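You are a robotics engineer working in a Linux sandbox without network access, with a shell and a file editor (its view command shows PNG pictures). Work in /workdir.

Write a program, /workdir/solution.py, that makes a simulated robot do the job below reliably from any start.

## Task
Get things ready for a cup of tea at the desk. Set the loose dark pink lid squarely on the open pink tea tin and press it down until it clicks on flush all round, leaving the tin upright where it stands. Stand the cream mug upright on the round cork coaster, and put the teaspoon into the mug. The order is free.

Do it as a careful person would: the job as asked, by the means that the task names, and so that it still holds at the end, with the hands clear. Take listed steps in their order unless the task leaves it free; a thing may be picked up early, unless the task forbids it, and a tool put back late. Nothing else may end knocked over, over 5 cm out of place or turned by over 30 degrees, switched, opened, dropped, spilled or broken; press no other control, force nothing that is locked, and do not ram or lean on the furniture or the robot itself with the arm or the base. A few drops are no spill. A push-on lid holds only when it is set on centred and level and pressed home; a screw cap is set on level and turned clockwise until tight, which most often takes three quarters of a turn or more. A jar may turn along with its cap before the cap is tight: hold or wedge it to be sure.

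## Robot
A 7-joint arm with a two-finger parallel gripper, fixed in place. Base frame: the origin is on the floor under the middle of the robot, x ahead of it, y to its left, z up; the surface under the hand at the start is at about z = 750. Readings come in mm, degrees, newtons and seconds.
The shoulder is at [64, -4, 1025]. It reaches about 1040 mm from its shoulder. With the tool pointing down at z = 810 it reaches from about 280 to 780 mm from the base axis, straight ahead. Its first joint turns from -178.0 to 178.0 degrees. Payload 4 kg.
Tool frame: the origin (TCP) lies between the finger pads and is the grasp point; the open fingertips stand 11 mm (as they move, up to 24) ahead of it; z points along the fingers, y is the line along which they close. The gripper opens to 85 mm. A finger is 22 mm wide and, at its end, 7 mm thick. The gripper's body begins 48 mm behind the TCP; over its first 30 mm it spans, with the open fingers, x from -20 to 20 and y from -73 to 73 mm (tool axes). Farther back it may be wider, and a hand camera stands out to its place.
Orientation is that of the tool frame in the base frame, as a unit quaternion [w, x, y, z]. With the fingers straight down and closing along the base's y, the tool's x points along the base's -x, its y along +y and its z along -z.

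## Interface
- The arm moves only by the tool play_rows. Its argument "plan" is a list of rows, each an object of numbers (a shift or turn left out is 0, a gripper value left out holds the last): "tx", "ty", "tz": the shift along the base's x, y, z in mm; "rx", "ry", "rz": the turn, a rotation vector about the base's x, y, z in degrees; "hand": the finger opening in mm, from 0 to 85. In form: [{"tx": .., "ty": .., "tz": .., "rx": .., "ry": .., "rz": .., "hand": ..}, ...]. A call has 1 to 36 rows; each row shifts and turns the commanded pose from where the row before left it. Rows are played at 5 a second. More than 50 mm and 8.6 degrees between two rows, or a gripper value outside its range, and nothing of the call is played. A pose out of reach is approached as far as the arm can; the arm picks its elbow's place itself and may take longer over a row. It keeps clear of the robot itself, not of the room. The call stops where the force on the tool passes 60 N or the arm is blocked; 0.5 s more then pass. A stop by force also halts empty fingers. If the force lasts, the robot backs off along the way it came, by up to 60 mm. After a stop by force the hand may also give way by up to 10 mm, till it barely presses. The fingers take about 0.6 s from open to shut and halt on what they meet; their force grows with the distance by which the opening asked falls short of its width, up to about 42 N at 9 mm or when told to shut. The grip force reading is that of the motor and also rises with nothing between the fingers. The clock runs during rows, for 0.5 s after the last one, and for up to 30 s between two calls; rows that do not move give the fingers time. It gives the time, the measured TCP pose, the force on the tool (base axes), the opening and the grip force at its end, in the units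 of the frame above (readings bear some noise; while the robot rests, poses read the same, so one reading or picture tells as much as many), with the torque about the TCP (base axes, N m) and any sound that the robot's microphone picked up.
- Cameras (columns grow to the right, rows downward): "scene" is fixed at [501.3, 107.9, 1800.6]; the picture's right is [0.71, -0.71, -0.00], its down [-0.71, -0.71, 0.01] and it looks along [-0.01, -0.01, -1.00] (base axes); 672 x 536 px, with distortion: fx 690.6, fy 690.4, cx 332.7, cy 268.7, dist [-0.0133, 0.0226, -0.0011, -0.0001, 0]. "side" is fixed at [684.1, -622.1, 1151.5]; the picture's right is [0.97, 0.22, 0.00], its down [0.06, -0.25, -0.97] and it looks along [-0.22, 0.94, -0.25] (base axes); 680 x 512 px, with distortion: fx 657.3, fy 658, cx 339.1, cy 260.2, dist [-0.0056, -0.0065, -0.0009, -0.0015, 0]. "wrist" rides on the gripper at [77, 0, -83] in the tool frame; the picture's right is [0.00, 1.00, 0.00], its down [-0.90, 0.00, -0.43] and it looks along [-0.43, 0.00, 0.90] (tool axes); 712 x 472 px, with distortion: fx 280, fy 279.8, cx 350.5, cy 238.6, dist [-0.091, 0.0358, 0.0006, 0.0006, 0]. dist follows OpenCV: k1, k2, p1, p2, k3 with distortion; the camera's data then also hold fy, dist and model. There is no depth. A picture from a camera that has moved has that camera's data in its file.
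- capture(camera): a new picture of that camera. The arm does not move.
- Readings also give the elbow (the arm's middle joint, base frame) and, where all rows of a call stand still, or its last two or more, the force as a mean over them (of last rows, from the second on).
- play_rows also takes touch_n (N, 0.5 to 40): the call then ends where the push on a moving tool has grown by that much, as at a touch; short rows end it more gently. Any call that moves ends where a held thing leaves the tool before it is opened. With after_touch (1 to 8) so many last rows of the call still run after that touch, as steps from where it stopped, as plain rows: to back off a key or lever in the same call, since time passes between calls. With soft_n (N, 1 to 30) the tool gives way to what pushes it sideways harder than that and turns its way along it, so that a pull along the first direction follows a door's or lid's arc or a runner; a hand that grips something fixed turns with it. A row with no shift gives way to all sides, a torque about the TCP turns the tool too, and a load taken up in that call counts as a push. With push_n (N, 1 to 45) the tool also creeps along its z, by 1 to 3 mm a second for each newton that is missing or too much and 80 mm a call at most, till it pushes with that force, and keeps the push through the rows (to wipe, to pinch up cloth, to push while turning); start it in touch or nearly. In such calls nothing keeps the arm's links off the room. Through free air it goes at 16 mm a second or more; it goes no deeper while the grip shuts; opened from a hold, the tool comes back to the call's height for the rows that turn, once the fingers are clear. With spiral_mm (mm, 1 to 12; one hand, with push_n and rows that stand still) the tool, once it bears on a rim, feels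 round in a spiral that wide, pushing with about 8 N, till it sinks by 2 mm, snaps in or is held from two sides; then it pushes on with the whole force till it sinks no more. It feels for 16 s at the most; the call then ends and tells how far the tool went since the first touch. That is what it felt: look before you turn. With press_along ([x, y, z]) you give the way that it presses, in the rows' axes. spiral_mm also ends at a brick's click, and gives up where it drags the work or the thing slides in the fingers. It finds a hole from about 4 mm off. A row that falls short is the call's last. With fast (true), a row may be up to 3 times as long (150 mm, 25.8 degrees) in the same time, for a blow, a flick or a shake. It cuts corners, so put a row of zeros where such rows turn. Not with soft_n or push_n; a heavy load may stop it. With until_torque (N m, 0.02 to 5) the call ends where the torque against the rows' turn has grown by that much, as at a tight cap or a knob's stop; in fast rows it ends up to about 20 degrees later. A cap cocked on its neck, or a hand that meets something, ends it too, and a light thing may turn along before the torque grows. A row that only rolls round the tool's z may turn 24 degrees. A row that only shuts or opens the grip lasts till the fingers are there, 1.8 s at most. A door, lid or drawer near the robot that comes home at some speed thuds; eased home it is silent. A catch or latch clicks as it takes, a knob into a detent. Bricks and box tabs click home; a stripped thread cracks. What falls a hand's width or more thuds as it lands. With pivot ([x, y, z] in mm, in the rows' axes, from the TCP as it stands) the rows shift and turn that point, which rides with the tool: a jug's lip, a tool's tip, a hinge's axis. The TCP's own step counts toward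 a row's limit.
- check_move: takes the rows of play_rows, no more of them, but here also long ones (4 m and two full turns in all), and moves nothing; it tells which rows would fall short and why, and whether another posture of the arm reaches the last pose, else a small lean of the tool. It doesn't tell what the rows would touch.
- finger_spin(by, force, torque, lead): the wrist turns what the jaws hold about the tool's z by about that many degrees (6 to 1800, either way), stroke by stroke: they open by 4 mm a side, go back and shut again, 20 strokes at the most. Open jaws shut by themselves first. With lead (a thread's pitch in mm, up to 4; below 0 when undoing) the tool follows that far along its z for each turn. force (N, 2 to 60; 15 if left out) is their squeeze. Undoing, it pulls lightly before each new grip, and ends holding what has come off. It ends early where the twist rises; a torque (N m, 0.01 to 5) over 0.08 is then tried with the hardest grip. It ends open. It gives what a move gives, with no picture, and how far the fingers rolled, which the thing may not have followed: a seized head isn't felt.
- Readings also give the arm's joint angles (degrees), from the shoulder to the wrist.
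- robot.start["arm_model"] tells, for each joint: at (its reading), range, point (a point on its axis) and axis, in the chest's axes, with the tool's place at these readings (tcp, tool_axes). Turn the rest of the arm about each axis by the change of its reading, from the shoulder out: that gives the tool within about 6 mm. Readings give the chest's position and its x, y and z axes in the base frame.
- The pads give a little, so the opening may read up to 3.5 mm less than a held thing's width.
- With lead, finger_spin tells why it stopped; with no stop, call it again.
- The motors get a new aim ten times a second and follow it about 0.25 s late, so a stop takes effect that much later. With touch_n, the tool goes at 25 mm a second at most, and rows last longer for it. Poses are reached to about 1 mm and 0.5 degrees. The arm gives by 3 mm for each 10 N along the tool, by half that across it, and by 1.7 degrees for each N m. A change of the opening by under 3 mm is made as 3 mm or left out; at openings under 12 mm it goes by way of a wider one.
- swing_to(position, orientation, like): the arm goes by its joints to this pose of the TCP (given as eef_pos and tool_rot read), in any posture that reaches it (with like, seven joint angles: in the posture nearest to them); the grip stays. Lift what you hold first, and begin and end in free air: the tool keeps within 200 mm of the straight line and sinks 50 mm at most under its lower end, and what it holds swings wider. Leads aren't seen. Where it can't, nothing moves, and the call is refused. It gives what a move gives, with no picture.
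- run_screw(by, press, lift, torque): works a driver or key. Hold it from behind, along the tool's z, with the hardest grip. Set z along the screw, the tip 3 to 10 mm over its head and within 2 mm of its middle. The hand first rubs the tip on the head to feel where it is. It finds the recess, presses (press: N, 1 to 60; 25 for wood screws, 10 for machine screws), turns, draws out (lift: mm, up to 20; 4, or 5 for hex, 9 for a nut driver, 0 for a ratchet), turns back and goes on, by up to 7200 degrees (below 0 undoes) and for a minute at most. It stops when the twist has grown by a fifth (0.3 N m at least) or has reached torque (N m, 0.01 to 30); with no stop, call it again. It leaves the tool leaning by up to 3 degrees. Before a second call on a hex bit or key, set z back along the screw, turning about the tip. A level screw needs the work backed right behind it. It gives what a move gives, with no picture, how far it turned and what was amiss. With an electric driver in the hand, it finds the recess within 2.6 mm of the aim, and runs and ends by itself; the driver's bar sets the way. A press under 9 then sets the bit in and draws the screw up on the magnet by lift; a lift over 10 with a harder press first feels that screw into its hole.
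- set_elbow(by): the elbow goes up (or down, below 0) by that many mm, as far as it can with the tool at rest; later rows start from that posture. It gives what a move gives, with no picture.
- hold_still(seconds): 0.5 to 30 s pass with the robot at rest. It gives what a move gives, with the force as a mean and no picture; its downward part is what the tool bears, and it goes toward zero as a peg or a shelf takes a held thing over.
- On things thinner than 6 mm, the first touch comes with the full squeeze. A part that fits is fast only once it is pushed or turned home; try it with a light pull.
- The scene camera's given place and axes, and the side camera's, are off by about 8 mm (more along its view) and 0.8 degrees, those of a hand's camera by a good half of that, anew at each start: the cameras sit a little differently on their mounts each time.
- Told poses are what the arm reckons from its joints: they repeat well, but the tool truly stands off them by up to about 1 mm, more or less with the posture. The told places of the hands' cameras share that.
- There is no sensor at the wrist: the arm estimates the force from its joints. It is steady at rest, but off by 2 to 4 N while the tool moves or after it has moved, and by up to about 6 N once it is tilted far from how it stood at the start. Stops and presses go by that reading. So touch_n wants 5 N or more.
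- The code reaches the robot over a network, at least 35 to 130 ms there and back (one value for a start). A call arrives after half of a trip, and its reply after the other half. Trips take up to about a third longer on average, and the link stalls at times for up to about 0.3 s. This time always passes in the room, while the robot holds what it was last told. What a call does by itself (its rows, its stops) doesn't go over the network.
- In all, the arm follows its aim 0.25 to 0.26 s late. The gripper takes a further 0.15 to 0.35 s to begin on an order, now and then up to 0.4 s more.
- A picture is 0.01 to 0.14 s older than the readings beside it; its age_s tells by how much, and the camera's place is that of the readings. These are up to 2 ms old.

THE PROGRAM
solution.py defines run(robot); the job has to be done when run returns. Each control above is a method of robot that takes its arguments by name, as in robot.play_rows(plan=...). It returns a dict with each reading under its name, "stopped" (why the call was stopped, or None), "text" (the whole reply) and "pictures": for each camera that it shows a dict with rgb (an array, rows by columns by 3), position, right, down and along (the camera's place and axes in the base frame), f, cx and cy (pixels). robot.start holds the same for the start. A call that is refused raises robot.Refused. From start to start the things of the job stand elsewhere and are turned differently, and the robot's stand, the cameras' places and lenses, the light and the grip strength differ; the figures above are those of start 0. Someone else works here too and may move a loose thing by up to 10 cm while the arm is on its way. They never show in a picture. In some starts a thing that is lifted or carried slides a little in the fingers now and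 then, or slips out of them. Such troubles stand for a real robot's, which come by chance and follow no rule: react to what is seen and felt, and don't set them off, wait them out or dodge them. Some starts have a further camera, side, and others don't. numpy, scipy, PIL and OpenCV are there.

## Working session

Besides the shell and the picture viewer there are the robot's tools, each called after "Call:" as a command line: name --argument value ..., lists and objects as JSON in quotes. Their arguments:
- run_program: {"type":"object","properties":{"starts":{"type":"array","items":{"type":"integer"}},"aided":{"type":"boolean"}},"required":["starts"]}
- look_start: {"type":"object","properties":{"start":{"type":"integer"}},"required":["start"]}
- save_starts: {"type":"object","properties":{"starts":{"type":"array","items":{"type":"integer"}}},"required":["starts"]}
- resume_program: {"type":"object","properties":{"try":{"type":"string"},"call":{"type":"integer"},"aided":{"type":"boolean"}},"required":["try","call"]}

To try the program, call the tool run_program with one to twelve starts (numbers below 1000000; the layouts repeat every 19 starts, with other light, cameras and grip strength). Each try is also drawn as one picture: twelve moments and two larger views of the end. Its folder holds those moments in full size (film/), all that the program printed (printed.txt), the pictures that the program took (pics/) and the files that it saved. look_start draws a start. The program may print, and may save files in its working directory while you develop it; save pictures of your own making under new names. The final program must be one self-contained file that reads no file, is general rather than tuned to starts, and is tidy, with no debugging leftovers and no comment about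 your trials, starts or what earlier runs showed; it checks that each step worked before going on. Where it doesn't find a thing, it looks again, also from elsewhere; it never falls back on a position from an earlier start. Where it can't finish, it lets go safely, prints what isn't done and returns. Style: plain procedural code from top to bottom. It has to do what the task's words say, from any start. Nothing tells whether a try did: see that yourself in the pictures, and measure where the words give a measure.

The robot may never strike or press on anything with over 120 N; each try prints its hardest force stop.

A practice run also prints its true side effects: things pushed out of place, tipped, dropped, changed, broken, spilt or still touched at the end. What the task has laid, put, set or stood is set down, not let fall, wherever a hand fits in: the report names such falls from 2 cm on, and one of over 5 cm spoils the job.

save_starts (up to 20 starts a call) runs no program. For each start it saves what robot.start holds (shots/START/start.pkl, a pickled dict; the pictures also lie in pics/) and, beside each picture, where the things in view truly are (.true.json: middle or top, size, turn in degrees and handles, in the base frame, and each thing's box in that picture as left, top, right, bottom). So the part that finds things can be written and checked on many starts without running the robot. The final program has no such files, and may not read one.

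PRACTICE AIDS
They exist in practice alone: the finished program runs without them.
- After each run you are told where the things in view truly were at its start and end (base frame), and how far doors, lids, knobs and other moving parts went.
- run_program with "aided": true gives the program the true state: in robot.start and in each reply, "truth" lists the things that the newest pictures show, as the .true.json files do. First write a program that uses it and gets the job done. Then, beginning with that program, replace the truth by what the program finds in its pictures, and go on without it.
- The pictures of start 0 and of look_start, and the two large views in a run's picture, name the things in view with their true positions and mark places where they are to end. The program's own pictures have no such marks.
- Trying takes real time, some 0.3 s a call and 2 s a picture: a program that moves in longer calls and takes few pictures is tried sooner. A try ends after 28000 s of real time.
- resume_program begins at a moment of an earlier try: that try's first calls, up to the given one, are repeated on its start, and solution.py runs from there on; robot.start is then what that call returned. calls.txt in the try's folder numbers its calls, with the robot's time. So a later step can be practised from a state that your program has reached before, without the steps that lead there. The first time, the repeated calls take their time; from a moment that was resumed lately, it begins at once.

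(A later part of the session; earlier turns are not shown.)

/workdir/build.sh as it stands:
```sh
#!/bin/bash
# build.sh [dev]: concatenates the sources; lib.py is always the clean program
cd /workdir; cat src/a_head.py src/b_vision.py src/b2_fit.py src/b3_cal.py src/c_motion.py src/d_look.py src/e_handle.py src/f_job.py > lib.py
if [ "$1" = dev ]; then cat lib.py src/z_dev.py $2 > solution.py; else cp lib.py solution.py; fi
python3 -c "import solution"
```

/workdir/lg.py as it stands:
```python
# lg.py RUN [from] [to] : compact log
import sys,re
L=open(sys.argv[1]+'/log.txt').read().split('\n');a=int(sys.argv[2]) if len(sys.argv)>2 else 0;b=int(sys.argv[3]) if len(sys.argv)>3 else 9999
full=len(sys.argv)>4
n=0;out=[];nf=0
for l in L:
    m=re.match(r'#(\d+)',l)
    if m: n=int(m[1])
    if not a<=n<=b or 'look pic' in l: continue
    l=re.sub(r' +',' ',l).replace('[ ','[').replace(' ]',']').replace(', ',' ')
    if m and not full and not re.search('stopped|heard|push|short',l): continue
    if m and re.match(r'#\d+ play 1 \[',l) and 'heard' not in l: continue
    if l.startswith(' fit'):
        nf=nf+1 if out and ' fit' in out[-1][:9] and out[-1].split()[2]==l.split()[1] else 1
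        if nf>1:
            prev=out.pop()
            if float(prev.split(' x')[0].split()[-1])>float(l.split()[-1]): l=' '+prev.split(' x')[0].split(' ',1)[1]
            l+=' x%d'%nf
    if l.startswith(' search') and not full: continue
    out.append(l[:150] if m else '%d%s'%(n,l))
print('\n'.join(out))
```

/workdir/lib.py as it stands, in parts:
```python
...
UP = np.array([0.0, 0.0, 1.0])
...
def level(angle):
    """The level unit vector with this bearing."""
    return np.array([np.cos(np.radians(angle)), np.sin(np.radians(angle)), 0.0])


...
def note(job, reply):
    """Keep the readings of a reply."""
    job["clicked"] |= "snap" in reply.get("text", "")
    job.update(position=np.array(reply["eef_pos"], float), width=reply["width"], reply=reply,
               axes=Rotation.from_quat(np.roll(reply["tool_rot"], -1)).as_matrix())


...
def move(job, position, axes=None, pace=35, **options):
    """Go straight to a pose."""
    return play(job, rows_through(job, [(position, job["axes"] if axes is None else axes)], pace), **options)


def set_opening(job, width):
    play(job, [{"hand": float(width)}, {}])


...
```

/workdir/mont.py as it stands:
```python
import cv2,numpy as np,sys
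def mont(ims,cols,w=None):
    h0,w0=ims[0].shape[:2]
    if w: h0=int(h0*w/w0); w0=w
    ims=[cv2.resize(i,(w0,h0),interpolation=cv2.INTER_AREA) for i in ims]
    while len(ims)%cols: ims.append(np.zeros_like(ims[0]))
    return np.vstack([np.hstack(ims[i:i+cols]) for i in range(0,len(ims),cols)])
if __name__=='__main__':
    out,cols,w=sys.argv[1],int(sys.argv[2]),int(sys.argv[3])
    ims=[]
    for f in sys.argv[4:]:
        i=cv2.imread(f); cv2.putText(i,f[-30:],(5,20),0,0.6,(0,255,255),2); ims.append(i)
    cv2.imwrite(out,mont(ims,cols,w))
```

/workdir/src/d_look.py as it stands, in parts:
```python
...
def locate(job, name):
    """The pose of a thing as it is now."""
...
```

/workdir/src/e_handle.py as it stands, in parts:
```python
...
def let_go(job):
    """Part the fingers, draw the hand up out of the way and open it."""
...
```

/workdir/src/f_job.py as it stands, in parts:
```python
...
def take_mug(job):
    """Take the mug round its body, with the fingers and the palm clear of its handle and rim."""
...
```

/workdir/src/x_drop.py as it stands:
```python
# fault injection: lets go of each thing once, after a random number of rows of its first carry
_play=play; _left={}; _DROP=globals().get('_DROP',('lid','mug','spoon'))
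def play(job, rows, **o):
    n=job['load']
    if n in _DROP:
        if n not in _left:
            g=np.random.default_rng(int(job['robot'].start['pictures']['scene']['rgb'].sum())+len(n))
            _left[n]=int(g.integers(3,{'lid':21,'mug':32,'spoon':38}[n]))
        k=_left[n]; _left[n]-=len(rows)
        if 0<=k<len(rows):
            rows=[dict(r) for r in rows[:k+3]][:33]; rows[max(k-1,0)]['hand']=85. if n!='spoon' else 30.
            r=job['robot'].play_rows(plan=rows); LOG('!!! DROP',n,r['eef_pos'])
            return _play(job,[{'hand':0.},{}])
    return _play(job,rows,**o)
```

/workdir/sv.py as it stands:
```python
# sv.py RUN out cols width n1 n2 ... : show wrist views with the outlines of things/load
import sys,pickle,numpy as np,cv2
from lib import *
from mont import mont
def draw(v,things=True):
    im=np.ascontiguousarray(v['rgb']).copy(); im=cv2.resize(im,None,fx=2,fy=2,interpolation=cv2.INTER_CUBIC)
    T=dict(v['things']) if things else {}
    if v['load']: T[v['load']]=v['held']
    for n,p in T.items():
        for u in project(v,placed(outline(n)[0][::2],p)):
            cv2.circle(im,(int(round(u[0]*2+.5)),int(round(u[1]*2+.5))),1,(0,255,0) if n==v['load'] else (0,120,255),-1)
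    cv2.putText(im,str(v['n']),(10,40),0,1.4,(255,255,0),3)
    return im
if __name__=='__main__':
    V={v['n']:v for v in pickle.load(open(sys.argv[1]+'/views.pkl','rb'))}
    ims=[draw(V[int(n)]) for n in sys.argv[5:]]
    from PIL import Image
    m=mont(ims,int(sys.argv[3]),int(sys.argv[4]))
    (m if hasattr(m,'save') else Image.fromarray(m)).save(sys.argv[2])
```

Call:
run_program --starts '[10,11,12,13,14,15]'

```text
start 10: the program ran to its end; ended at 331 s after 215 calls; force stops 0; side effects: none; picture: runs/014_start10/film.png
truly, at the start (base frame, mm): tea tin middle [454.0, 331.0, 806.0], turned 64.0 degrees; mug middle [889.0, 37.0, 797.0], turned -35.0 degrees; coaster middle [620.0, 84.0, 753.0], turned 126.0 degrees; teaspoon middle [138.0, 561.0, 757.0], turned -19.0 degrees; lid middle [382.0, 453.0, 759.0], turned -45.0 degrees
truly, at the end (base frame, mm): tea tin middle [454.0, 331.0, 806.0], turned 64.0 degrees; mug middle [622.0, 102.0, 803.0], turned 82.0 degrees; coaster middle [620.0, 84.0, 753.0], turned 126.0 degrees; teaspoon middle [618.0, 99.0, 823.0], turned -89.0 degrees; wide desk drawer key middle [480.0, 177.0, 685.0], turned to -0.0 degrees (shut 0.0, open 90.0); pen middle [728.0, 375.0, 755.0], turned 35.0 degrees; small desk drawer middle [796.0, 75.0, 638.0], slid to 0.0 (shut 0.0, open 340.0); notebook cover middle [849.0, 311.0, 767.0], turned to -0.0 degrees (shut 0.0, open 170.0); small desk drawer key middle [792.0, -134.0, 685.0], turned to -0.0 degrees (shut 0.0, open 90.0); leather notebook middle [848.0, 312.0, 758.0], turned -49.0 degrees; mouse battery cover middle [665.0, 449.0, 777.0], turned -37.0 degrees
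truly, parts that move: small desk drawer key turns from 0 (shut) to 90 (open) degrees: -0 at the start, -0 to -0 on the way, -0 at the end; small desk drawer slides from 0 (shut) to 340 (open) mm: 0 at the start, 0 to 0 on the way, 0 at the end; wide desk drawer key turns from 0 (shut) to 90 (open) degrees: -0 at the start, -0 to -0 on the way, -0 at the end; notebook cover turns from 0 (shut) to 170 (open) degrees: -0 at the start, -0 to -0 on the way, -0 at the end; right mouse button slides from 0 (shut) to 1 (open) mm: -0 at the start, -0 to -0 on the way, -0 at the end; scroll wheel turns from 0 (shut) to 360 (open) degrees: 0 at the start, 0 to 0 on the way, 0 at the end; left mouse button slides from 0 (shut) to 1 (open) mm: -0 at the start, -0 to -0 on the way, -0 at the end; wide desk drawer slides from 0 (shut) to 340 (open) mm: 0 at the start, 0 to 0 on the way, 0 at the end
Setback: the lid slipped out of the fingers
Setback: the lid is no longer where it was
Setback: the lid is no longer where it was
Setback: the lid is no longer where it was
Setback: the lid is no longer where it was
Setback: the mug is no longer where it was
Setback: the mug slipped out of the fingers
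Setback: the fingers missed the spoon
Setback: the spoon slipped out of the fingers
Not done: the lid pressed onto the tin.

start 11: the program ran to its end; ended at 760 s after 481 calls; force stops 0; side effects: spare mug tipped; spare mug was dropped, not set down; mug was let fall 3 cm into its place; picture: runs/014_start11/film.png
truly, at the start (base frame, mm): tea tin middle [557.0, 359.0, 806.0], turned 117.0 degrees; mug middle [790.0, -58.0, 797.0], turned -35.0 degrees; coaster middle [554.0, 172.0, 753.0], turned -7.0 degrees; teaspoon middle [421.0, 555.0, 757.0], turned 41.0 degrees
truly, at the end (base frame, mm): tea tin middle [557.0, 360.0, 806.0], turned 118.0 degrees; mug middle [788.0, 110.0, 781.0], turned -35.0 degrees; coaster middle [554.0, 172.0, 753.0], turned -7.0 degrees; teaspoon middle [539.0, 451.0, 757.0], turned 45.0 degrees
truly, parts that move: small desk drawer key turns from 0 (shut) to 90 (open) degrees: -0 at the start, -0 to -0 on the way, -0 at the end; wide desk drawer key turns from 0 (shut) to 90 (open) degrees: -0 at the start, -0 to -0 on the way, -0 at the end; small desk drawer slides from 0 (shut) to 340 (open) mm: 0 at the start, 0 to 0 on the way, 0 at the end; notebook cover turns from 0 (shut) to 170 (open) degrees: -0 at the start, -0 to -0 on the way, -0 at the end; right mouse button slides from 0 (shut) to 1 (open) mm: -0 at the start, -0 to -0 on the way, -0 at the end; scroll wheel turns from 0 (shut) to 360 (open) degrees: 0 at the start, 0 to 0 on the way, 0 at the end; left mouse button slides from 0 (shut) to 1 (open) mm: -0 at the start, -0 to -0 on the way, -0 at the end; wide desk drawer slides from 0 (shut) to 340 (open) mm: 0 at the start, 0 to 0 on the way, 0 at the end
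Setback: the lid slipped out of the fingers
Setback: the mug is no longer where it was
Setback: the mug slipped out of the fingers
Setback: the arm did not get where it should (None)
Setback: the arm did not get where it should (None)
Setback: the arm did not get where it should (None)
Setback: the spoon slipped out of the fingers
Setback: the mug is nowhere to be seen
Setback: the arm did not get where it should (None)
Setback: the arm did not get where it should (None)
Setback: the arm did not get where it should (None)
Not done: the mug on the coaster, the spoon in the mug.

start 12: the program ran to its end; ended at 443 s after 276 calls; force stops 0; side effects: none; picture: runs/014_start12/film.png
truly, at the start (base frame, mm): tea tin middle [553.0, 364.0, 806.0], turned -77.0 degrees; mug middle [803.0, -34.0, 797.0], turned -19.0 degrees; coaster middle [601.0, 187.0, 753.0], turned -103.0 degrees; teaspoon middle [198.0, 712.0, 757.0], turned 97.0 degrees
truly, at the end (base frame, mm): tea tin middle [553.0, 364.0, 806.0], turned -77.0 degrees; mug middle [614.0, 201.0, 803.0], turned 46.0 degrees; coaster middle [600.0, 186.0, 753.0], turned -103.0 degrees; teaspoon middle [593.0, 197.0, 821.0], turned -76.0 degrees; wide desk drawer key middle [516.0, 213.0, 685.0], turned to -0.0 degrees (shut 0.0, open 90.0)
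truly, parts that move: small desk drawer key turns from 0 (shut) to 90 (open) degrees: -0 at the start, -0 to -0 on the way, -0 at the end; small desk drawer slides from 0 (shut) to 340 (open) mm: 0 at the start, 0 to 0 on the way, 0 at the end; wide desk drawer key turns from 0 (shut) to 90 (open) degrees: -0 at the start, -0 to -0 on the way, -0 at the end; notebook cover turns from 0 (shut) to 170 (open) degrees: -0 at the start, -0 to -0 on the way, -0 at the end; right mouse button slides from 0 (shut) to 1 (open) mm: -0 at the start, -0 to -0 on the way, -0 at the end; left mouse button slides from 0 (shut) to 1 (open) mm: -0 at the start, -0 to -0 on the way, -0 at the end; scroll wheel turns from 0 (shut) to 360 (open) degrees: 0 at the start, 0 to 0 on the way, 0 at the end; wide desk drawer slides from 0 (shut) to 340 (open) mm: 0 at the start, 0 to 0 on the way, 0 at the end
Setback: the lid slipped out of the fingers
Setback: the lid is no longer where it was
Setback: the lid is no longer where it was
Setback: the lid is no longer where it was
Setback: the lid is no longer where it was
Setback: the mug is no longer where it was
Setback: the fingers missed the spoon
Setback: the fingers missed the spoon
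Setback: the spoon slipped out of the fingers
Setback: the spoon slipped out of the fingers
Setback: the mug has been moved
Not done: the lid pressed onto the tin, the spoon in the mug.

start 13: the program ran to its end; ended at 1377 s after 807 calls; force stops 0; side effects: spare mug tipped; picture: runs/014_start13/film.png
truly, at the start (base frame, mm): tea tin middle [405.0, 350.0, 806.0], turned 126.0 degrees; mug middle [682.0, 68.0, 797.0], turned 133.0 degrees; coaster middle [516.0, 217.0, 753.0], turned -88.0 degrees; teaspoon middle [235.0, 638.0, 757.0], turned -60.0 degrees
truly, at the end (base frame, mm): tea tin middle [405.0, 350.0, 806.0], turned 126.0 degrees; mug middle [213.0, -494.0, 31.0], turned 123.0 degrees; coaster middle [516.0, 217.0, 753.0], turned -88.0 degrees; teaspoon middle [235.0, 638.0, 757.0], turned -60.0 degrees
truly, parts that move: small desk drawer key turns from 0 (shut) to 90 (open) degrees: -0 at the start, -0 to -0 on the way, -0 at the end; small desk drawer slides from 0 (shut) to 340 (open) mm: 0 at the start, 0 to 0 on the way, 0 at the end; notebook cover turns from 0 (shut) to 170 (open) degrees: -0 at the start, -0 to -0 on the way, -0 at the end; wide desk drawer key turns from 0 (shut) to 90 (open) degrees: -0 at the start, -0 to -0 on the way, -0 at the end; right mouse button slides from 0 (shut) to 1 (open) mm: -0 at the start, -0 to -0 on the way, -0 at the end; scroll wheel turns from 0 (shut) to 360 (open) degrees: 0 at the start, 0 to 0 on the way, 0 at the end; left mouse button slides from 0 (shut) to 1 (open) mm: -0 at the start, -0 to -0 on the way, -0 at the end; wide desk drawer slides from 0 (shut) to 340 (open) mm: 0 at the start, 0 to 0 on the way, 0 at the end
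Setback: the lid slipped out of the fingers
Setback: the lid is no longer where it was
Setback: the lid is no longer where it was
Setback: the lid is no longer where it was
Setback: the lid is no longer where it was
Setback: the mug is no longer where it was
Setback: the mug slipped out of the fingers
Setback: the mug is nowhere to be seen
Setback: the mug is nowhere to be seen
Setback: the mug is nowhere to be seen
Setback: the mug is nowhere to be seen
Setback: the mug is nowhere to be seen
Setback: the mug is nowhere to be seen
Setback: the mug is nowhere to be seen
Setback: the mug is nowhere to be seen
Not done: the lid pressed onto the tin, the mug on the coaster, the spoon in the mug.

start 14: the program ran to its end; ended at 781 s after 574 calls; force stops 0; side effects: spare mug tipped; picture: runs/014_start14/film.png
truly, at the start (base frame, mm): tea tin middle [421.0, 311.0, 806.0], turned -145.0 degrees; mug middle [779.0, 119.0, 797.0], turned -85.0 degrees; coaster middle [585.0, 340.0, 753.0], turned -172.0 degrees; teaspoon middle [484.0, 592.0, 757.0], turned -166.0 degrees
truly, at the end (base frame, mm): tea tin middle [422.0, 313.0, 806.0], turned -145.0 degrees; mug middle [837.0, 152.0, 781.0], turned -118.0 degrees; coaster middle [585.0, 340.0, 753.0], turned -172.0 degrees; teaspoon middle [484.0, 592.0, 757.0], turned -166.0 degrees
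truly, parts that move: small desk drawer key turns from 0 (shut) to 90 (open) degrees: -0 at the start, -0 to -0 on the way, -0 at the end; wide desk drawer key turns from 0 (shut) to 90 (open) degrees: -0 at the start, -0 to -0 on the way, -0 at the end; small desk drawer slides from 0 (shut) to 340 (open) mm: 0 at the start, 0 to 0 on the way, 0 at the end; notebook cover turns from 0 (shut) to 170 (open) degrees: -0 at the start, -0 to -0 on the way, -0 at the end; right mouse button slides from 0 (shut) to 1 (open) mm: -0 at the start, -0 to -0 on the way, -0 at the end; scroll wheel turns from 0 (shut) to 360 (open) degrees: 0 at the start, 0 to 0 on the way, 0 at the end; left mouse button slides from 0 (shut) to 1 (open) mm: -0 at the start, -0 to -0 on the way, -0 at the end; wide desk drawer slides from 0 (shut) to 340 (open) mm: 0 at the start, 0 to 0 on the way, 0 at the end
Setback: the lid slipped out of the fingers
Setback: the mug slipped out of the fingers
Setback: the mug is nowhere to be seen
Setback: the mug is nowhere to be seen
Setback: the mug is nowhere to be seen
Setback: the mug is nowhere to be seen
Setback: the mug is nowhere to be seen
Setback: the mug is nowhere to be seen
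Setback: the mug is nowhere to be seen
Setback: the mug is nowhere to be seen
Setback: the mug is nowhere to be seen
Not done: the mug on the coaster, the spoon in the mug.

start 15: the program ran to its end; ended at 457 s after 302 calls; force stops 0; side effects: none; picture: runs/014_start15/film.png
truly, at the start (base frame, mm): tea tin middle [561.0, 248.0, 806.0], turned -62.0 degrees; mug middle [822.0, -3.0, 797.0], turned 55.0 degrees; coaster middle [467.0, 166.0, 753.0], turned 151.0 degrees; teaspoon middle [77.0, 565.0, 757.0], turned 49.0 degrees; wide desk drawer key middle [410.0, 178.0, 685.0], turned to -0.0 degrees (shut 0.0, open 90.0); lid middle [311.0, 453.0, 759.0], turned -45.0 degrees; pen middle [657.0, 375.0, 755.0], turned 35.0 degrees; mouse battery cover middle [594.0, 449.0, 777.0], turned -37.0 degrees; memory stick middle [501.0, 482.0, 754.0], turned 25.0 degrees
truly, at the end (base frame, mm): tea tin middle [562.0, 249.0, 806.0], turned -63.0 degrees; mug middle [456.0, 182.0, 803.0], turned 129.0 degrees; coaster middle [468.0, 166.0, 753.0], turned 151.0 degrees; teaspoon middle [460.0, 181.0, 823.0], turned -67.0 degrees; lid middle [562.0, 249.0, 857.0], turned -63.0 degrees; wide desk drawer key middle [410.0, 178.0, 685.0], turned to -0.0 degrees (shut 0.0, open 90.0); pen middle [657.0, 375.0, 755.0], turned 35.0 degrees; memory stick middle [501.0, 482.0, 754.0], turned 25.0 degrees; mouse battery cover middle [594.0, 449.0, 777.0], turned -37.0 degrees
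truly, parts that move: wide desk drawer key turns from 0 (shut) to 90 (open) degrees: -0 at the start, -0 to -0 on the way, -0 at the end; small desk drawer key turns from 0 (shut) to 90 (open) degrees: -0 at the start, -0 to -0 on the way, -0 at the end; small desk drawer slides from 0 (shut) to 340 (open) mm: 0 at the start, 0 to 0 on the way, 0 at the end; notebook cover turns from 0 (shut) to 170 (open) degrees: -0 at the start, -0 to -0 on the way, -0 at the end; right mouse button slides from 0 (shut) to 1 (open) mm: -0 at the start, -0 to -0 on the way, -0 at the end; scroll wheel turns from 0 (shut) to 360 (open) degrees: 0 at the start, 0 to 0 on the way, 0 at the end; left mouse button slides from 0 (shut) to 1 (open) mm: -0 at the start, -0 to -0 on the way, -0 at the end; wide desk drawer slides from 0 (shut) to 340 (open) mm: 0 at the start, 0 to 0 on the way, 0 at the end
Setback: the lid slipped out of the fingers
Setback: the mug slipped out of the fingers
Setback: the mug does not stand in the middle of the coaster
Setback: the mug does not stand in the middle of the coaster
Setback: the mug does not stand in the middle of the coaster
Setback: the arm did not get where it should (None)
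Setback: the spoon slipped out of the fingers
Setback: the spoon is no longer where it was
Not done: the mug on the coaster.
```

```bash
cd /workdir && cat > lq.sh <<'E'
#!/bin/bash
python3 lg.py "$@" | grep -v handle_b | sed -E 's/ d \[[^]]*\]//; s/ J \[[^]]*\]//; s/ 0\. 0\.\]/]/; s/stopped in row/stop/' | cut -c1-110
E
chmod +x lq.sh; for s in 10 12 13; do ./lq.sh runs/014_start$s | grep -A4 "DROP lid"; done; for s in 10 11 13 14 15; do ./lq.sh runs/014_start$s | grep -B1 -A3 "DROP mug"; done
```

```text
44!!! DROP lid [391.8 435.7 867.7]
45!!! SETBACK the lid slipped out of the fingers
53 fit lid [391.5 436.5 754.5 60.2] 0.61 x2
53!!! SETBACK the lid is no longer where it was
61 fit lid [391.7 436.8 756. 61.3] 0.64 x2
44!!! DROP lid [555.6 362.6 901.7]
45!!! SETBACK the lid slipped out of the fingers
62 fit lid [404.2 609.5 756.8 63.8] 0.91 x14
62!!! SETBACK the lid is no longer where it was
70 fit lid [404.6 609.8 757. 64.] 0.92 x2
41!!! DROP lid [412.8 467.1 878.9]
42!!! SETBACK the lid slipped out of the fingers
53 fit lid [390.8 481.6 756.2 62.2] 0.88 x3
53!!! SETBACK the lid is no longer where it was
61 fit lid [389.8 481.7 756.3 61.6] 0.78 x2
104 set_hold mug [-27.7 0.6 73.3] [19.9 -0.4 -36.5]
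106!!! DROP mug [667.5 22.9 868.7]
107!!! SETBACK the mug slipped out of the fingers
112 fit mug [710.2 -43.7 750. 0.] 0.99 x2
115 fit mug [710.3 -43.9 750. 0.] 1.00 x2
115 set_hold mug [-26.6 0.2 72.4] [20.1 0.1 -36.7]
117!!! DROP mug [717.1 51.9 868.9]
118!!! SETBACK the mug slipped out of the fingers
150 fit mug [171. 329.3 750. 0.] 0.42 x20
158!!! SETBACK the arm did not get where it should (None)
101 set_hold mug [-20.1 0.2 74.3] [15.1 0.1 143.4]
104!!! DROP mug [598.9 62.5 866.9]
#105 play 2 [598.5 62.5 866.8] F [-0.2 0.5 1.3] w 0.0 heard: thud thud
105!!! SETBACK the mug slipped out of the fingers
186 fit mug [491. 246.7 721.5 0.] 0.76 x64
98 set_hold mug [-26.8 0.6 72.8] [19.9 -0.1 -140.9]
100!!! DROP mug [711.7 203.6 868.5]
101!!! SETBACK the mug slipped out of the fingers
109 fit mug [808.6 272.2 750. 0.] 0.47 x10
153!!! SETBACK the mug is nowhere to be seen
94 set_hold mug [-26.6 -0.8 72.6] [20.3 0.1 36.7]
95!!! DROP mug [811.5 -18.4 867.1]
96!!! SETBACK the mug slipped out of the fingers
101 fit mug [811.3 -51.8 748.5 0.] 0.97 x2
104 fit mug [811.3 -51.4 748.6 0.] 0.98 x2
```

```bash
cd /workdir && cat > mv.py <<'E'
# mv.py cols width run:n ... : wrist views of several runs
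import sys,pickle
from sv import draw,mont
from PIL import Image
ims=[]
for a in sys.argv[3:]:
    r,n=a.split(':'); r=r.replace('/','_start')
    V=pickle.load(open(f'runs/{r}/views.pkl','rb')); ims.append(draw(min(V,key=lambda v:abs(v['n']-int(n)))))
m=mont(ims,int(sys.argv[1]),int(sys.argv[2]));(m if hasattr(m,'save') else Image.fromarray(m)).save('v/a.png')
E
python3 mv.py 3 500 014/10:54 014/12:63 014/13:54 014/11:123 014/13:110 014/14:106; ./lq.sh runs/014_start13 46 53 f | grep -v '^#'
```

```text
47 search lid 0.88 [388.9 482.9 60.] 0.01 [226.9 349.4 40.]
47 fit lid [390.8 481.6 756.2 62.2] 0.88
50 search lid 0.85 [389.8 483.6 60.] 0.01 [217.3 360.6 45.]
50 fit lid [389.7 481.6 755.8 61.8] 0.71
53 fit lid [390.1 484.3 755.8 62.1] 0.46
53!!! SETBACK the lid is no longer where it was
```

View /workdir/v/a.png

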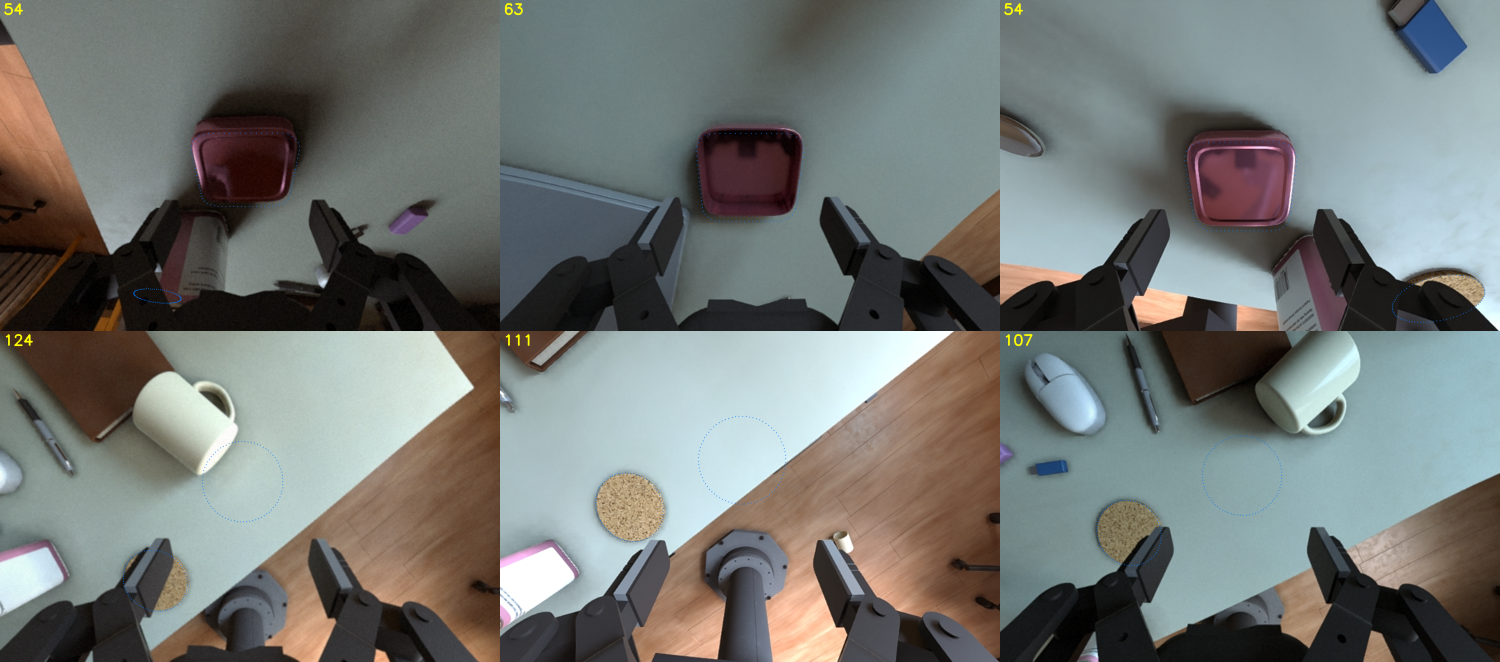

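```bash
cd /workdir
cat > src/x_rel.py <<'E'
_plan=globals().get('_plan')
def _exp(job):
    rb=job['robot']; A=locate(job,'mug')[:3].copy(); d=level(125)
    for h,pace,shut in _plan:
        take_mug(job); m=job['things']['mug']; s=1 if (m[:3]-A)@d<70 else -1
        move(job,job['position']+(h-40)*UP+((A-m[:3])@level(35))*level(35))
        n=int(120/pace)+2; rows=[dict(tx=s*pace*d[0],ty=s*pace*d[1]) for _ in range(n)]; rows[-4]['hand']=85.
        note(job,rb.play_rows(plan=rows)); job['load']=None
        def tr():
            t=[t for t in rb.capture(camera='wrist')['truth'] if t['name']=='mug'][0]
            c=np.array(t['centre'])-19*level(t['yaw'])-job['position']; return int(s*c@d),int(c@level(35)),t['tilt']
        a=tr()
        if shut: set_opening(job,0)
        b=tr(); print((h,pace),a,b,job['width'])
        let_go(job); job['things']['mug'][:2]=job['position'][:2]
        if b[2]>30: break
    raise SystemExit
close_tin=_exp
_r2=_run
def _run(robot):
    try: _r2(robot)
    except SystemExit: pass
E
(echo "_plan=[(55,15,1),(55,15,1),(55,35,1),(55,35,1),(55,35,1),(55,35,1),(40,35,0),(40,35,0),(40,15,1),(40,15,1),(40,35,1),(40,35,1),(40,35,1)]"; cat src/x_rel.py) > /tmp/x.py; ./build.sh dev /tmp/x.py
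```

```text
(no output)
```

Call:
run_program --starts '[11,9]' --aided true

```text
start 11: the program ran to its end; ended at 95 s after 71 calls; force stops 0; side effects: spare mug tipped; spare mug was dropped, not set down; mug was let fall 5 cm into its place; picture: runs/015_start11/film.png
truly, at the start (base frame, mm): tea tin middle [557.0, 359.0, 806.0], turned 117.0 degrees; mug middle [790.0, -58.0, 797.0], turned -35.0 degrees; coaster middle [554.0, 172.0, 753.0], turned -7.0 degrees; teaspoon middle [421.0, 555.0, 757.0], turned 41.0 degrees
truly, at the end (base frame, mm): tea tin middle [557.0, 359.0, 806.0], turned 117.0 degrees; mug middle [802.0, 77.0, 781.0], turned 16.0 degrees; coaster middle [554.0, 172.0, 753.0], turned -7.0 degrees; teaspoon middle [421.0, 555.0, 757.0], turned 41.0 degrees; small desk drawer middle [831.0, 40.0, 638.0], slid to 0.0 (shut 0.0, open 340.0); notebook cover middle [884.0, 276.0, 767.0], turned to -0.0 degrees (shut 0.0, open 170.0); wide desk drawer key middle [516.0, 142.0, 685.0], turned to -0.0 degrees (shut 0.0, open 90.0); leather notebook middle [883.0, 277.0, 758.0], turned -49.0 degrees; phone middle [1032.0, 99.0, 754.0], turned -51.0 degrees; pen middle [764.0, 340.0, 755.0], turned 35.0 degrees; mouse battery cover middle [700.0, 414.0, 777.0], turned -37.0 degrees
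truly, parts that move: small desk drawer key turns from 0 (shut) to 90 (open) degrees: -0 at the start, -0 to -0 on the way, -0 at the end; wide desk drawer key turns from 0 (shut) to 90 (open) degrees: -0 at the start, -0 to -0 on the way, -0 at the end; small desk drawer slides from 0 (shut) to 340 (open) mm: 0 at the start, 0 to 0 on the way, 0 at the end; notebook cover turns from 0 (shut) to 170 (open) degrees: -0 at the start, -0 to -0 on the way, -0 at the end; right mouse button slides from 0 (shut) to 1 (open) mm: -0 at the start, -0 to -0 on the way, -0 at the end; scroll wheel turns from 0 (shut) to 360 (open) degrees: 0 at the start, 0 to 0 on the way, 0 at the end; left mouse button slides from 0 (shut) to 1 (open) mm: -0 at the start, -0 to -0 on the way, -0 at the end; wide desk drawer slides from 0 (shut) to 340 (open) mm: 0 at the start, 0 to 0 on the way, 0 at the end
Setback: the mug is no longer where it was
(55, 15) (14, 80, 89) (14, 80, 89) 0.0

start 9: the program ran to its end; ended at 78 s after 52 calls; force stops 0; side effects: spare mug tipped; spare mug was dropped, not set down; picture: runs/015_start9/film.png
truly, at the start (base frame, mm): tea tin middle [417.0, 276.0, 806.0], turned 106.0 degrees; mug middle [822.0, -127.0, 797.0], turned 170.0 degrees; coaster middle [641.0, 225.0, 753.0], turned -88.0 degrees; teaspoon middle [444.0, 594.0, 757.0], turned -29.0 degrees; wide desk drawer key middle [480.0, 178.0, 685.0], turned to -0.0 degrees (shut 0.0, open 90.0)
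truly, at the end (base frame, mm): tea tin middle [417.0, 276.0, 806.0], turned 106.0 degrees; mug middle [830.0, 71.0, 781.0], turned 119.0 degrees; coaster middle [641.0, 225.0, 753.0], turned -88.0 degrees; teaspoon middle [444.0, 594.0, 757.0], turned -29.0 degrees; small desk drawer key middle [792.0, -134.0, 685.0], turned to -0.0 degrees (shut 0.0, open 90.0); small desk drawer middle [796.0, 75.0, 638.0], slid to 0.0 (shut 0.0, open 340.0); phone middle [997.0, 134.0, 754.0], turned -51.0 degrees; notebook cover middle [849.0, 311.0, 767.0], turned to -0.0 degrees (shut 0.0, open 170.0); leather notebook middle [848.0, 312.0, 758.0], turned -49.0 degrees; wide desk drawer key middle [480.0, 178.0, 685.0], turned to -0.0 degrees (shut 0.0, open 90.0); pen middle [728.0, 375.0, 755.0], turned 35.0 degrees
truly, parts that move: wide desk drawer key turns from 0 (shut) to 90 (open) degrees: -0 at the start, -0 to -0 on the way, -0 at the end; small desk drawer key turns from 0 (shut) to 90 (open) degrees: -0 at the start, -0 to -0 on the way, -0 at the end; small desk drawer slides from 0 (shut) to 340 (open) mm: 0 at the start, 0 to 0 on the way, 0 at the end; notebook cover turns from 0 (shut) to 170 (open) degrees: -0 at the start, -0 to -0 on the way, -0 at the end; right mouse button slides from 0 (shut) to 1 (open) mm: -0 at the start, -0 to -0 on the way, -0 at the end; scroll wheel turns from 0 (shut) to 360 (open) degrees: 0 at the start, 0 to 0 on the way, 0 at the end; left mouse button slides from 0 (shut) to 1 (open) mm: -0 at the start, -0 to -0 on the way, -0 at the end; wide desk drawer slides from 0 (shut) to 340 (open) mm: 0 at the start, 0 to 0 on the way, 0 at the end
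(55, 15) (2, 105, 88) (1, 105, 89) 0.0
```

```bash
cd /workdir && sed -i 's/n=int(120\/pace)+2;/n=int(100\/pace)+2 if pace else 4;/' src/x_rel.py && (echo "_plan=[(15,0,0),(25,0,0),(32,0,0),(40,0,0),(48,0,0),(55,0,0),(32,15,0),(32,35,0),(40,15,0),(40,35,0)]"; cat src/x_rel.py) > /tmp/x.py; ./build.sh dev /tmp/x.py; ./lq.sh runs/015_start9 38 52 f | grep '^#'
```

```text
#40 play 3 [839.8 -130.7 871.4] F [2.4 1.1 0.8] w 85.2
#41 play 8 {'touch_n': 9} [840.2 -130.7 833.3] F [-0.5 0.6 2.0] w 85.2
#42 play 4 {'touch_n': 7} [839.9 -131.0 827.2] F [1.0 0.1 -0.6] w 85.2
#43 play 2 [839.8 -131.4 827.3] F [0.7 0.4 -1.0] w 77.3
#44 play 4 [839.5 -130.4 866.5] F [-0.9 0.6 -5.7] w 77.3
#46 play 10 [753.2 -8.0 881.7] F [-0.2 -0.2 -0.7] w 85.2
#48 play 2 [753.6 -7.8 881.7] F [-0.4 -0.5 -0.5] w 0.0
#50 play 2 [753.6 -7.8 881.7] F [-0.3 -0.6 -0.5] w 16.1
#51 play 5 [754.0 -8.0 946.8] F [-0.6 1.3 -0.5] w 16.1
#52 play 2 [753.9 -8.1 946.7] F [-0.6 1.2 -0.4] w 85.2
```

Call:
run_program --starts '[11]' --aided true

```text
start 11: the program ran to its end; ended at 127 s after 103 calls; force stops 0; side effects: spare mug tipped; spare mug was dropped, not set down; mug was let fall 3 cm into its place; picture: runs/016_start11/film.png
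truly, at the start (base frame, mm): tea tin middle [557.0, 359.0, 806.0], turned 117.0 degrees; mug middle [790.0, -58.0, 797.0], turned -35.0 degrees; coaster middle [554.0, 172.0, 753.0], turned -7.0 degrees; teaspoon middle [421.0, 555.0, 757.0], turned 41.0 degrees
truly, at the end (base frame, mm): tea tin middle [557.0, 359.0, 806.0], turned 117.0 degrees; mug middle [862.0, -54.0, 781.0], turned -83.0 degrees; coaster middle [554.0, 172.0, 753.0], turned -7.0 degrees; teaspoon middle [421.0, 555.0, 757.0], turned 41.0 degrees; small desk drawer middle [831.0, 40.0, 638.0], slid to 0.0 (shut 0.0, open 340.0); phone middle [1032.0, 99.0, 754.0], turned -51.0 degrees; notebook cover middle [884.0, 276.0, 767.0], turned to -0.0 degrees (shut 0.0, open 170.0); leather notebook middle [883.0, 277.0, 758.0], turned -49.0 degrees; wide desk drawer key middle [516.0, 142.0, 685.0], turned to -0.0 degrees (shut 0.0, open 90.0); pen middle [764.0, 340.0, 755.0], turned 35.0 degrees
truly, parts that move: small desk drawer key turns from 0 (shut) to 90 (open) degrees: -0 at the start, -0 to -0 on the way, -0 at the end; wide desk drawer key turns from 0 (shut) to 90 (open) degrees: -0 at the start, -0 to -0 on the way, -0 at the end; small desk drawer slides from 0 (shut) to 340 (open) mm: 0 at the start, 0 to 0 on the way, 0 at the end; notebook cover turns from 0 (shut) to 170 (open) degrees: -0 at the start, -0 to -0 on the way, -0 at the end; right mouse button slides from 0 (shut) to 1 (open) mm: -0 at the start, -0 to -0 on the way, -0 at the end; scroll wheel turns from 0 (shut) to 360 (open) degrees: 0 at the start, 0 to 0 on the way, 0 at the end; left mouse button slides from 0 (shut) to 1 (open) mm: -0 at the start, -0 to -0 on the way, -0 at the end; wide desk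 drawer slides from 0 (shut) to 340 (open) mm: 0 at the start, 0 to 0 on the way, 0 at the end
(15, 0) (4, 0, 0) (4, 0, 0) 85.1
(25, 0) (2, 0, 0) (2, 0, 0) 85.1
(32, 0) (3, -4, 0) (3, -4, 0) 85.1
(40, 0) (-43, 77, 89) (-43, 77, 89) 85.1
```

```bash
cd /workdir; ./lq.sh runs/014_start10 0 999 f | grep -B6 "missed the spoon"; ./lq.sh runs/014_start12 0 999 f | grep -B4 "missed the spoon"; ./lq.sh runs/014_start12 195 250; python3 lg.py runs/014_start11 150 159 f | grep '^#' | cut -c1-200
```

```text
#148 play 17 [104.3 571.8 819.1] F [0.1 1.1 -0.3] w 22.5
149 fit spoon [138.1 561.1 750. -18.6] 0.86
#151 play 2 [104.1 572.2 800.4] F [1.1 2.0 0.3] w 22.5
#152 play 4 {'touch_n': 9} [104.5 573.0 781.5] F [1.2 1.2 1.0] w 22.5
#153 play 4 {'touch_n': 7} [103.8 572.7 776.0] F [-0.7 2.3 0.9] w 22.5
#154 play 2 [103.3 573.9 779.5] F [-0.4 1.1 5.4] w 0.0
154!!! SETBACK the fingers missed the spoon
#139 play 3 [204.1 677.4 800.6] F [0.5 -0.7 0.5] w 22.1
#140 play 4 {'touch_n': 9} [203.7 676.8 781.2] F [1.1 -1.8 3.0] w 22.1
#141 play 3 {'touch_n': 7} [203.9 675.9 775.4] F [1.4 -0.7 1.6] w 22.1
#142 play 2 [204.2 676.8 778.4] F [1.2 -0.6 5.3] w 0.0
142!!! SETBACK the fingers missed the spoon
--
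#156 play 2 [213.8 683.1 800.6] F [2.0 -0.1 2.1] w 21.6
#157 play 4 {'touch_n': 9} [214.3 682.5 781.4] F [2.2 -0.8 0.3] w 21.6
#158 play 3 {'touch_n': 7} [213.7 681.9 775.6] F [2.0 -1.7 1.9] w 21.6
#159 play 2 [214.2 682.8 778.9] F [0.3 -1.8 2.9] w 0.0 stop 2: the held thing left the tool; the commanded pos
159!!! SETBACK the fingers missed the spoon
197 set_hold spoon [32.8 0.2 30.] [5. -0.2 -0.4]
#199 play 15 [486.0 447.7 904.2] F [1.3 -0.6 0.8] w 30.1 heard: thud
199!!! DROP spoon [486.0 447.7 904.2]
200!!! SETBACK the spoon slipped out of the fingers
205 fit mug [597.2 179.8 755.4 0.] 0.99
205 bar_in_mug 0.028
221 fit spoon [472.7 479.6 750. 31.7] 0.64 x13
226 set_hold spoon [33.2 0.7 31.] [5.4 -0.1 -0.1]
229 fit mug [597.7 181.1 756.3 0.] 0.82
229 bar_in_mug 0.100
229 fit spoon [598.6 299.6 881.6 -19. 12. 0.1] 0.51 x28
229 set_hold spoon [31.1 -1.5 45.6] [11.3 0.6 -6.7]
232 fit spoon [587.2 207.1 933.2 27.2 82. 98.9] 0.55 x28
232 set_hold spoon [38.6 0. 49.2] [11.5 0.7 -7.3]
235 fit spoon [590.1 209.5 936.7 -51.1 84.3 24.9] 0.50 x28
235 set_hold spoon [42.6 -0.6 43.5] [3.4 0.8 -9.6]
244 fit mug [596.6 174.9 755.1 0.] 0.88
244!!! SETBACK the mug has been moved
249 fit mug [596.6 175. 755.3 0.] 0.99
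#152 play 16 [164.3 590.8 1005.3] F [0.5 -1.6 -1.8] w 85.1 J [58 49 -41 50 15 87 83]
#155 play 9 [-45.3 590.4 1004.3] F [-0.6 -0.3 0.0] w 85.1 J [77 50 -44 50 17 87 82]
#158 play 17 [-44.9 246.3 929.2] F [-0.3 0.2 0.3] w 85.1 J [53 11 -65 126 12 50 -5] out of reach approached as far as the arm can: row 15 (row 15: the
#159 play 2 [-44.4 246.5 929.3] F [0.2 0.4 0.3] w 85.1 J [53 11 -65 126 12 50 -5]
```

```bash
cd /workdir && ./lq.sh runs/014_start12 112 132; ./lq.sh runs/014_start15 108 130 | tail -8; python3 mv.py 3 560 014/12:222 014/12:230 014/12:233 014/12:120 014/12:123 014/15:$(./lq.sh runs/014_start15 | grep -m1 "does not stand" | cut -d'!' -f1)
```

```text
113 fit coaster [601.8 184.4 750. 0.] 0.97 x2
113 fit mug floor [681.8 19.6 787.7 41.2 -0.2 -0.] 0.81
113 set_hold mug [-27.3 0.5 74.3] [19.9 -0.1 -13.2]
116 fit mug floor [600.4 186.7 789.7 51.4 -0.2 0.] 0.81
116 set_hold mug [-27.6 0.5 74.7] [19.9 -0.1 -13.2]
118!!! DROP mug [600.5 187.3 840.1]
#120 play 13 {'touch_n': 6} [601.0 187.2 840.4] F [1.2 -2.8 1.3] w 77.6 stop 5: the force on the tool changed 
124 fit mug [597.3 179.4 755.2 0.] 0.97
127 fit coaster [598.9 185.7 750. 0.] 0.65
130 fit spoon [199.1 713. 750. 97.6] 0.86 x2
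115 fit mug floor [592.1 30.3 789.3 110.2 0.2 -0.1] 0.74 x28
115 set_hold mug [-27.6 -0.3 73.9] [20.2 0. 39.1]
118 fit mug floor [467.5 167.1 789.1 130.3 0.3 0.1] 0.78 x28
118 set_hold mug [-27.8 0.1 74.6] [20.2 0. 39.1]
#121 play 13 {'touch_n': 6} [467.6 167.4 833.7] F [1.1 -0.4 -3.1] w 79.2 stop 10: the force on the tool change
125 fit mug [468. 166.3 755.2 0.] 0.86
128 fit coaster [467.4 167. 750. 0.] 0.00
128!!! SETBACK the mug does not stand in the middle of the coaster
```

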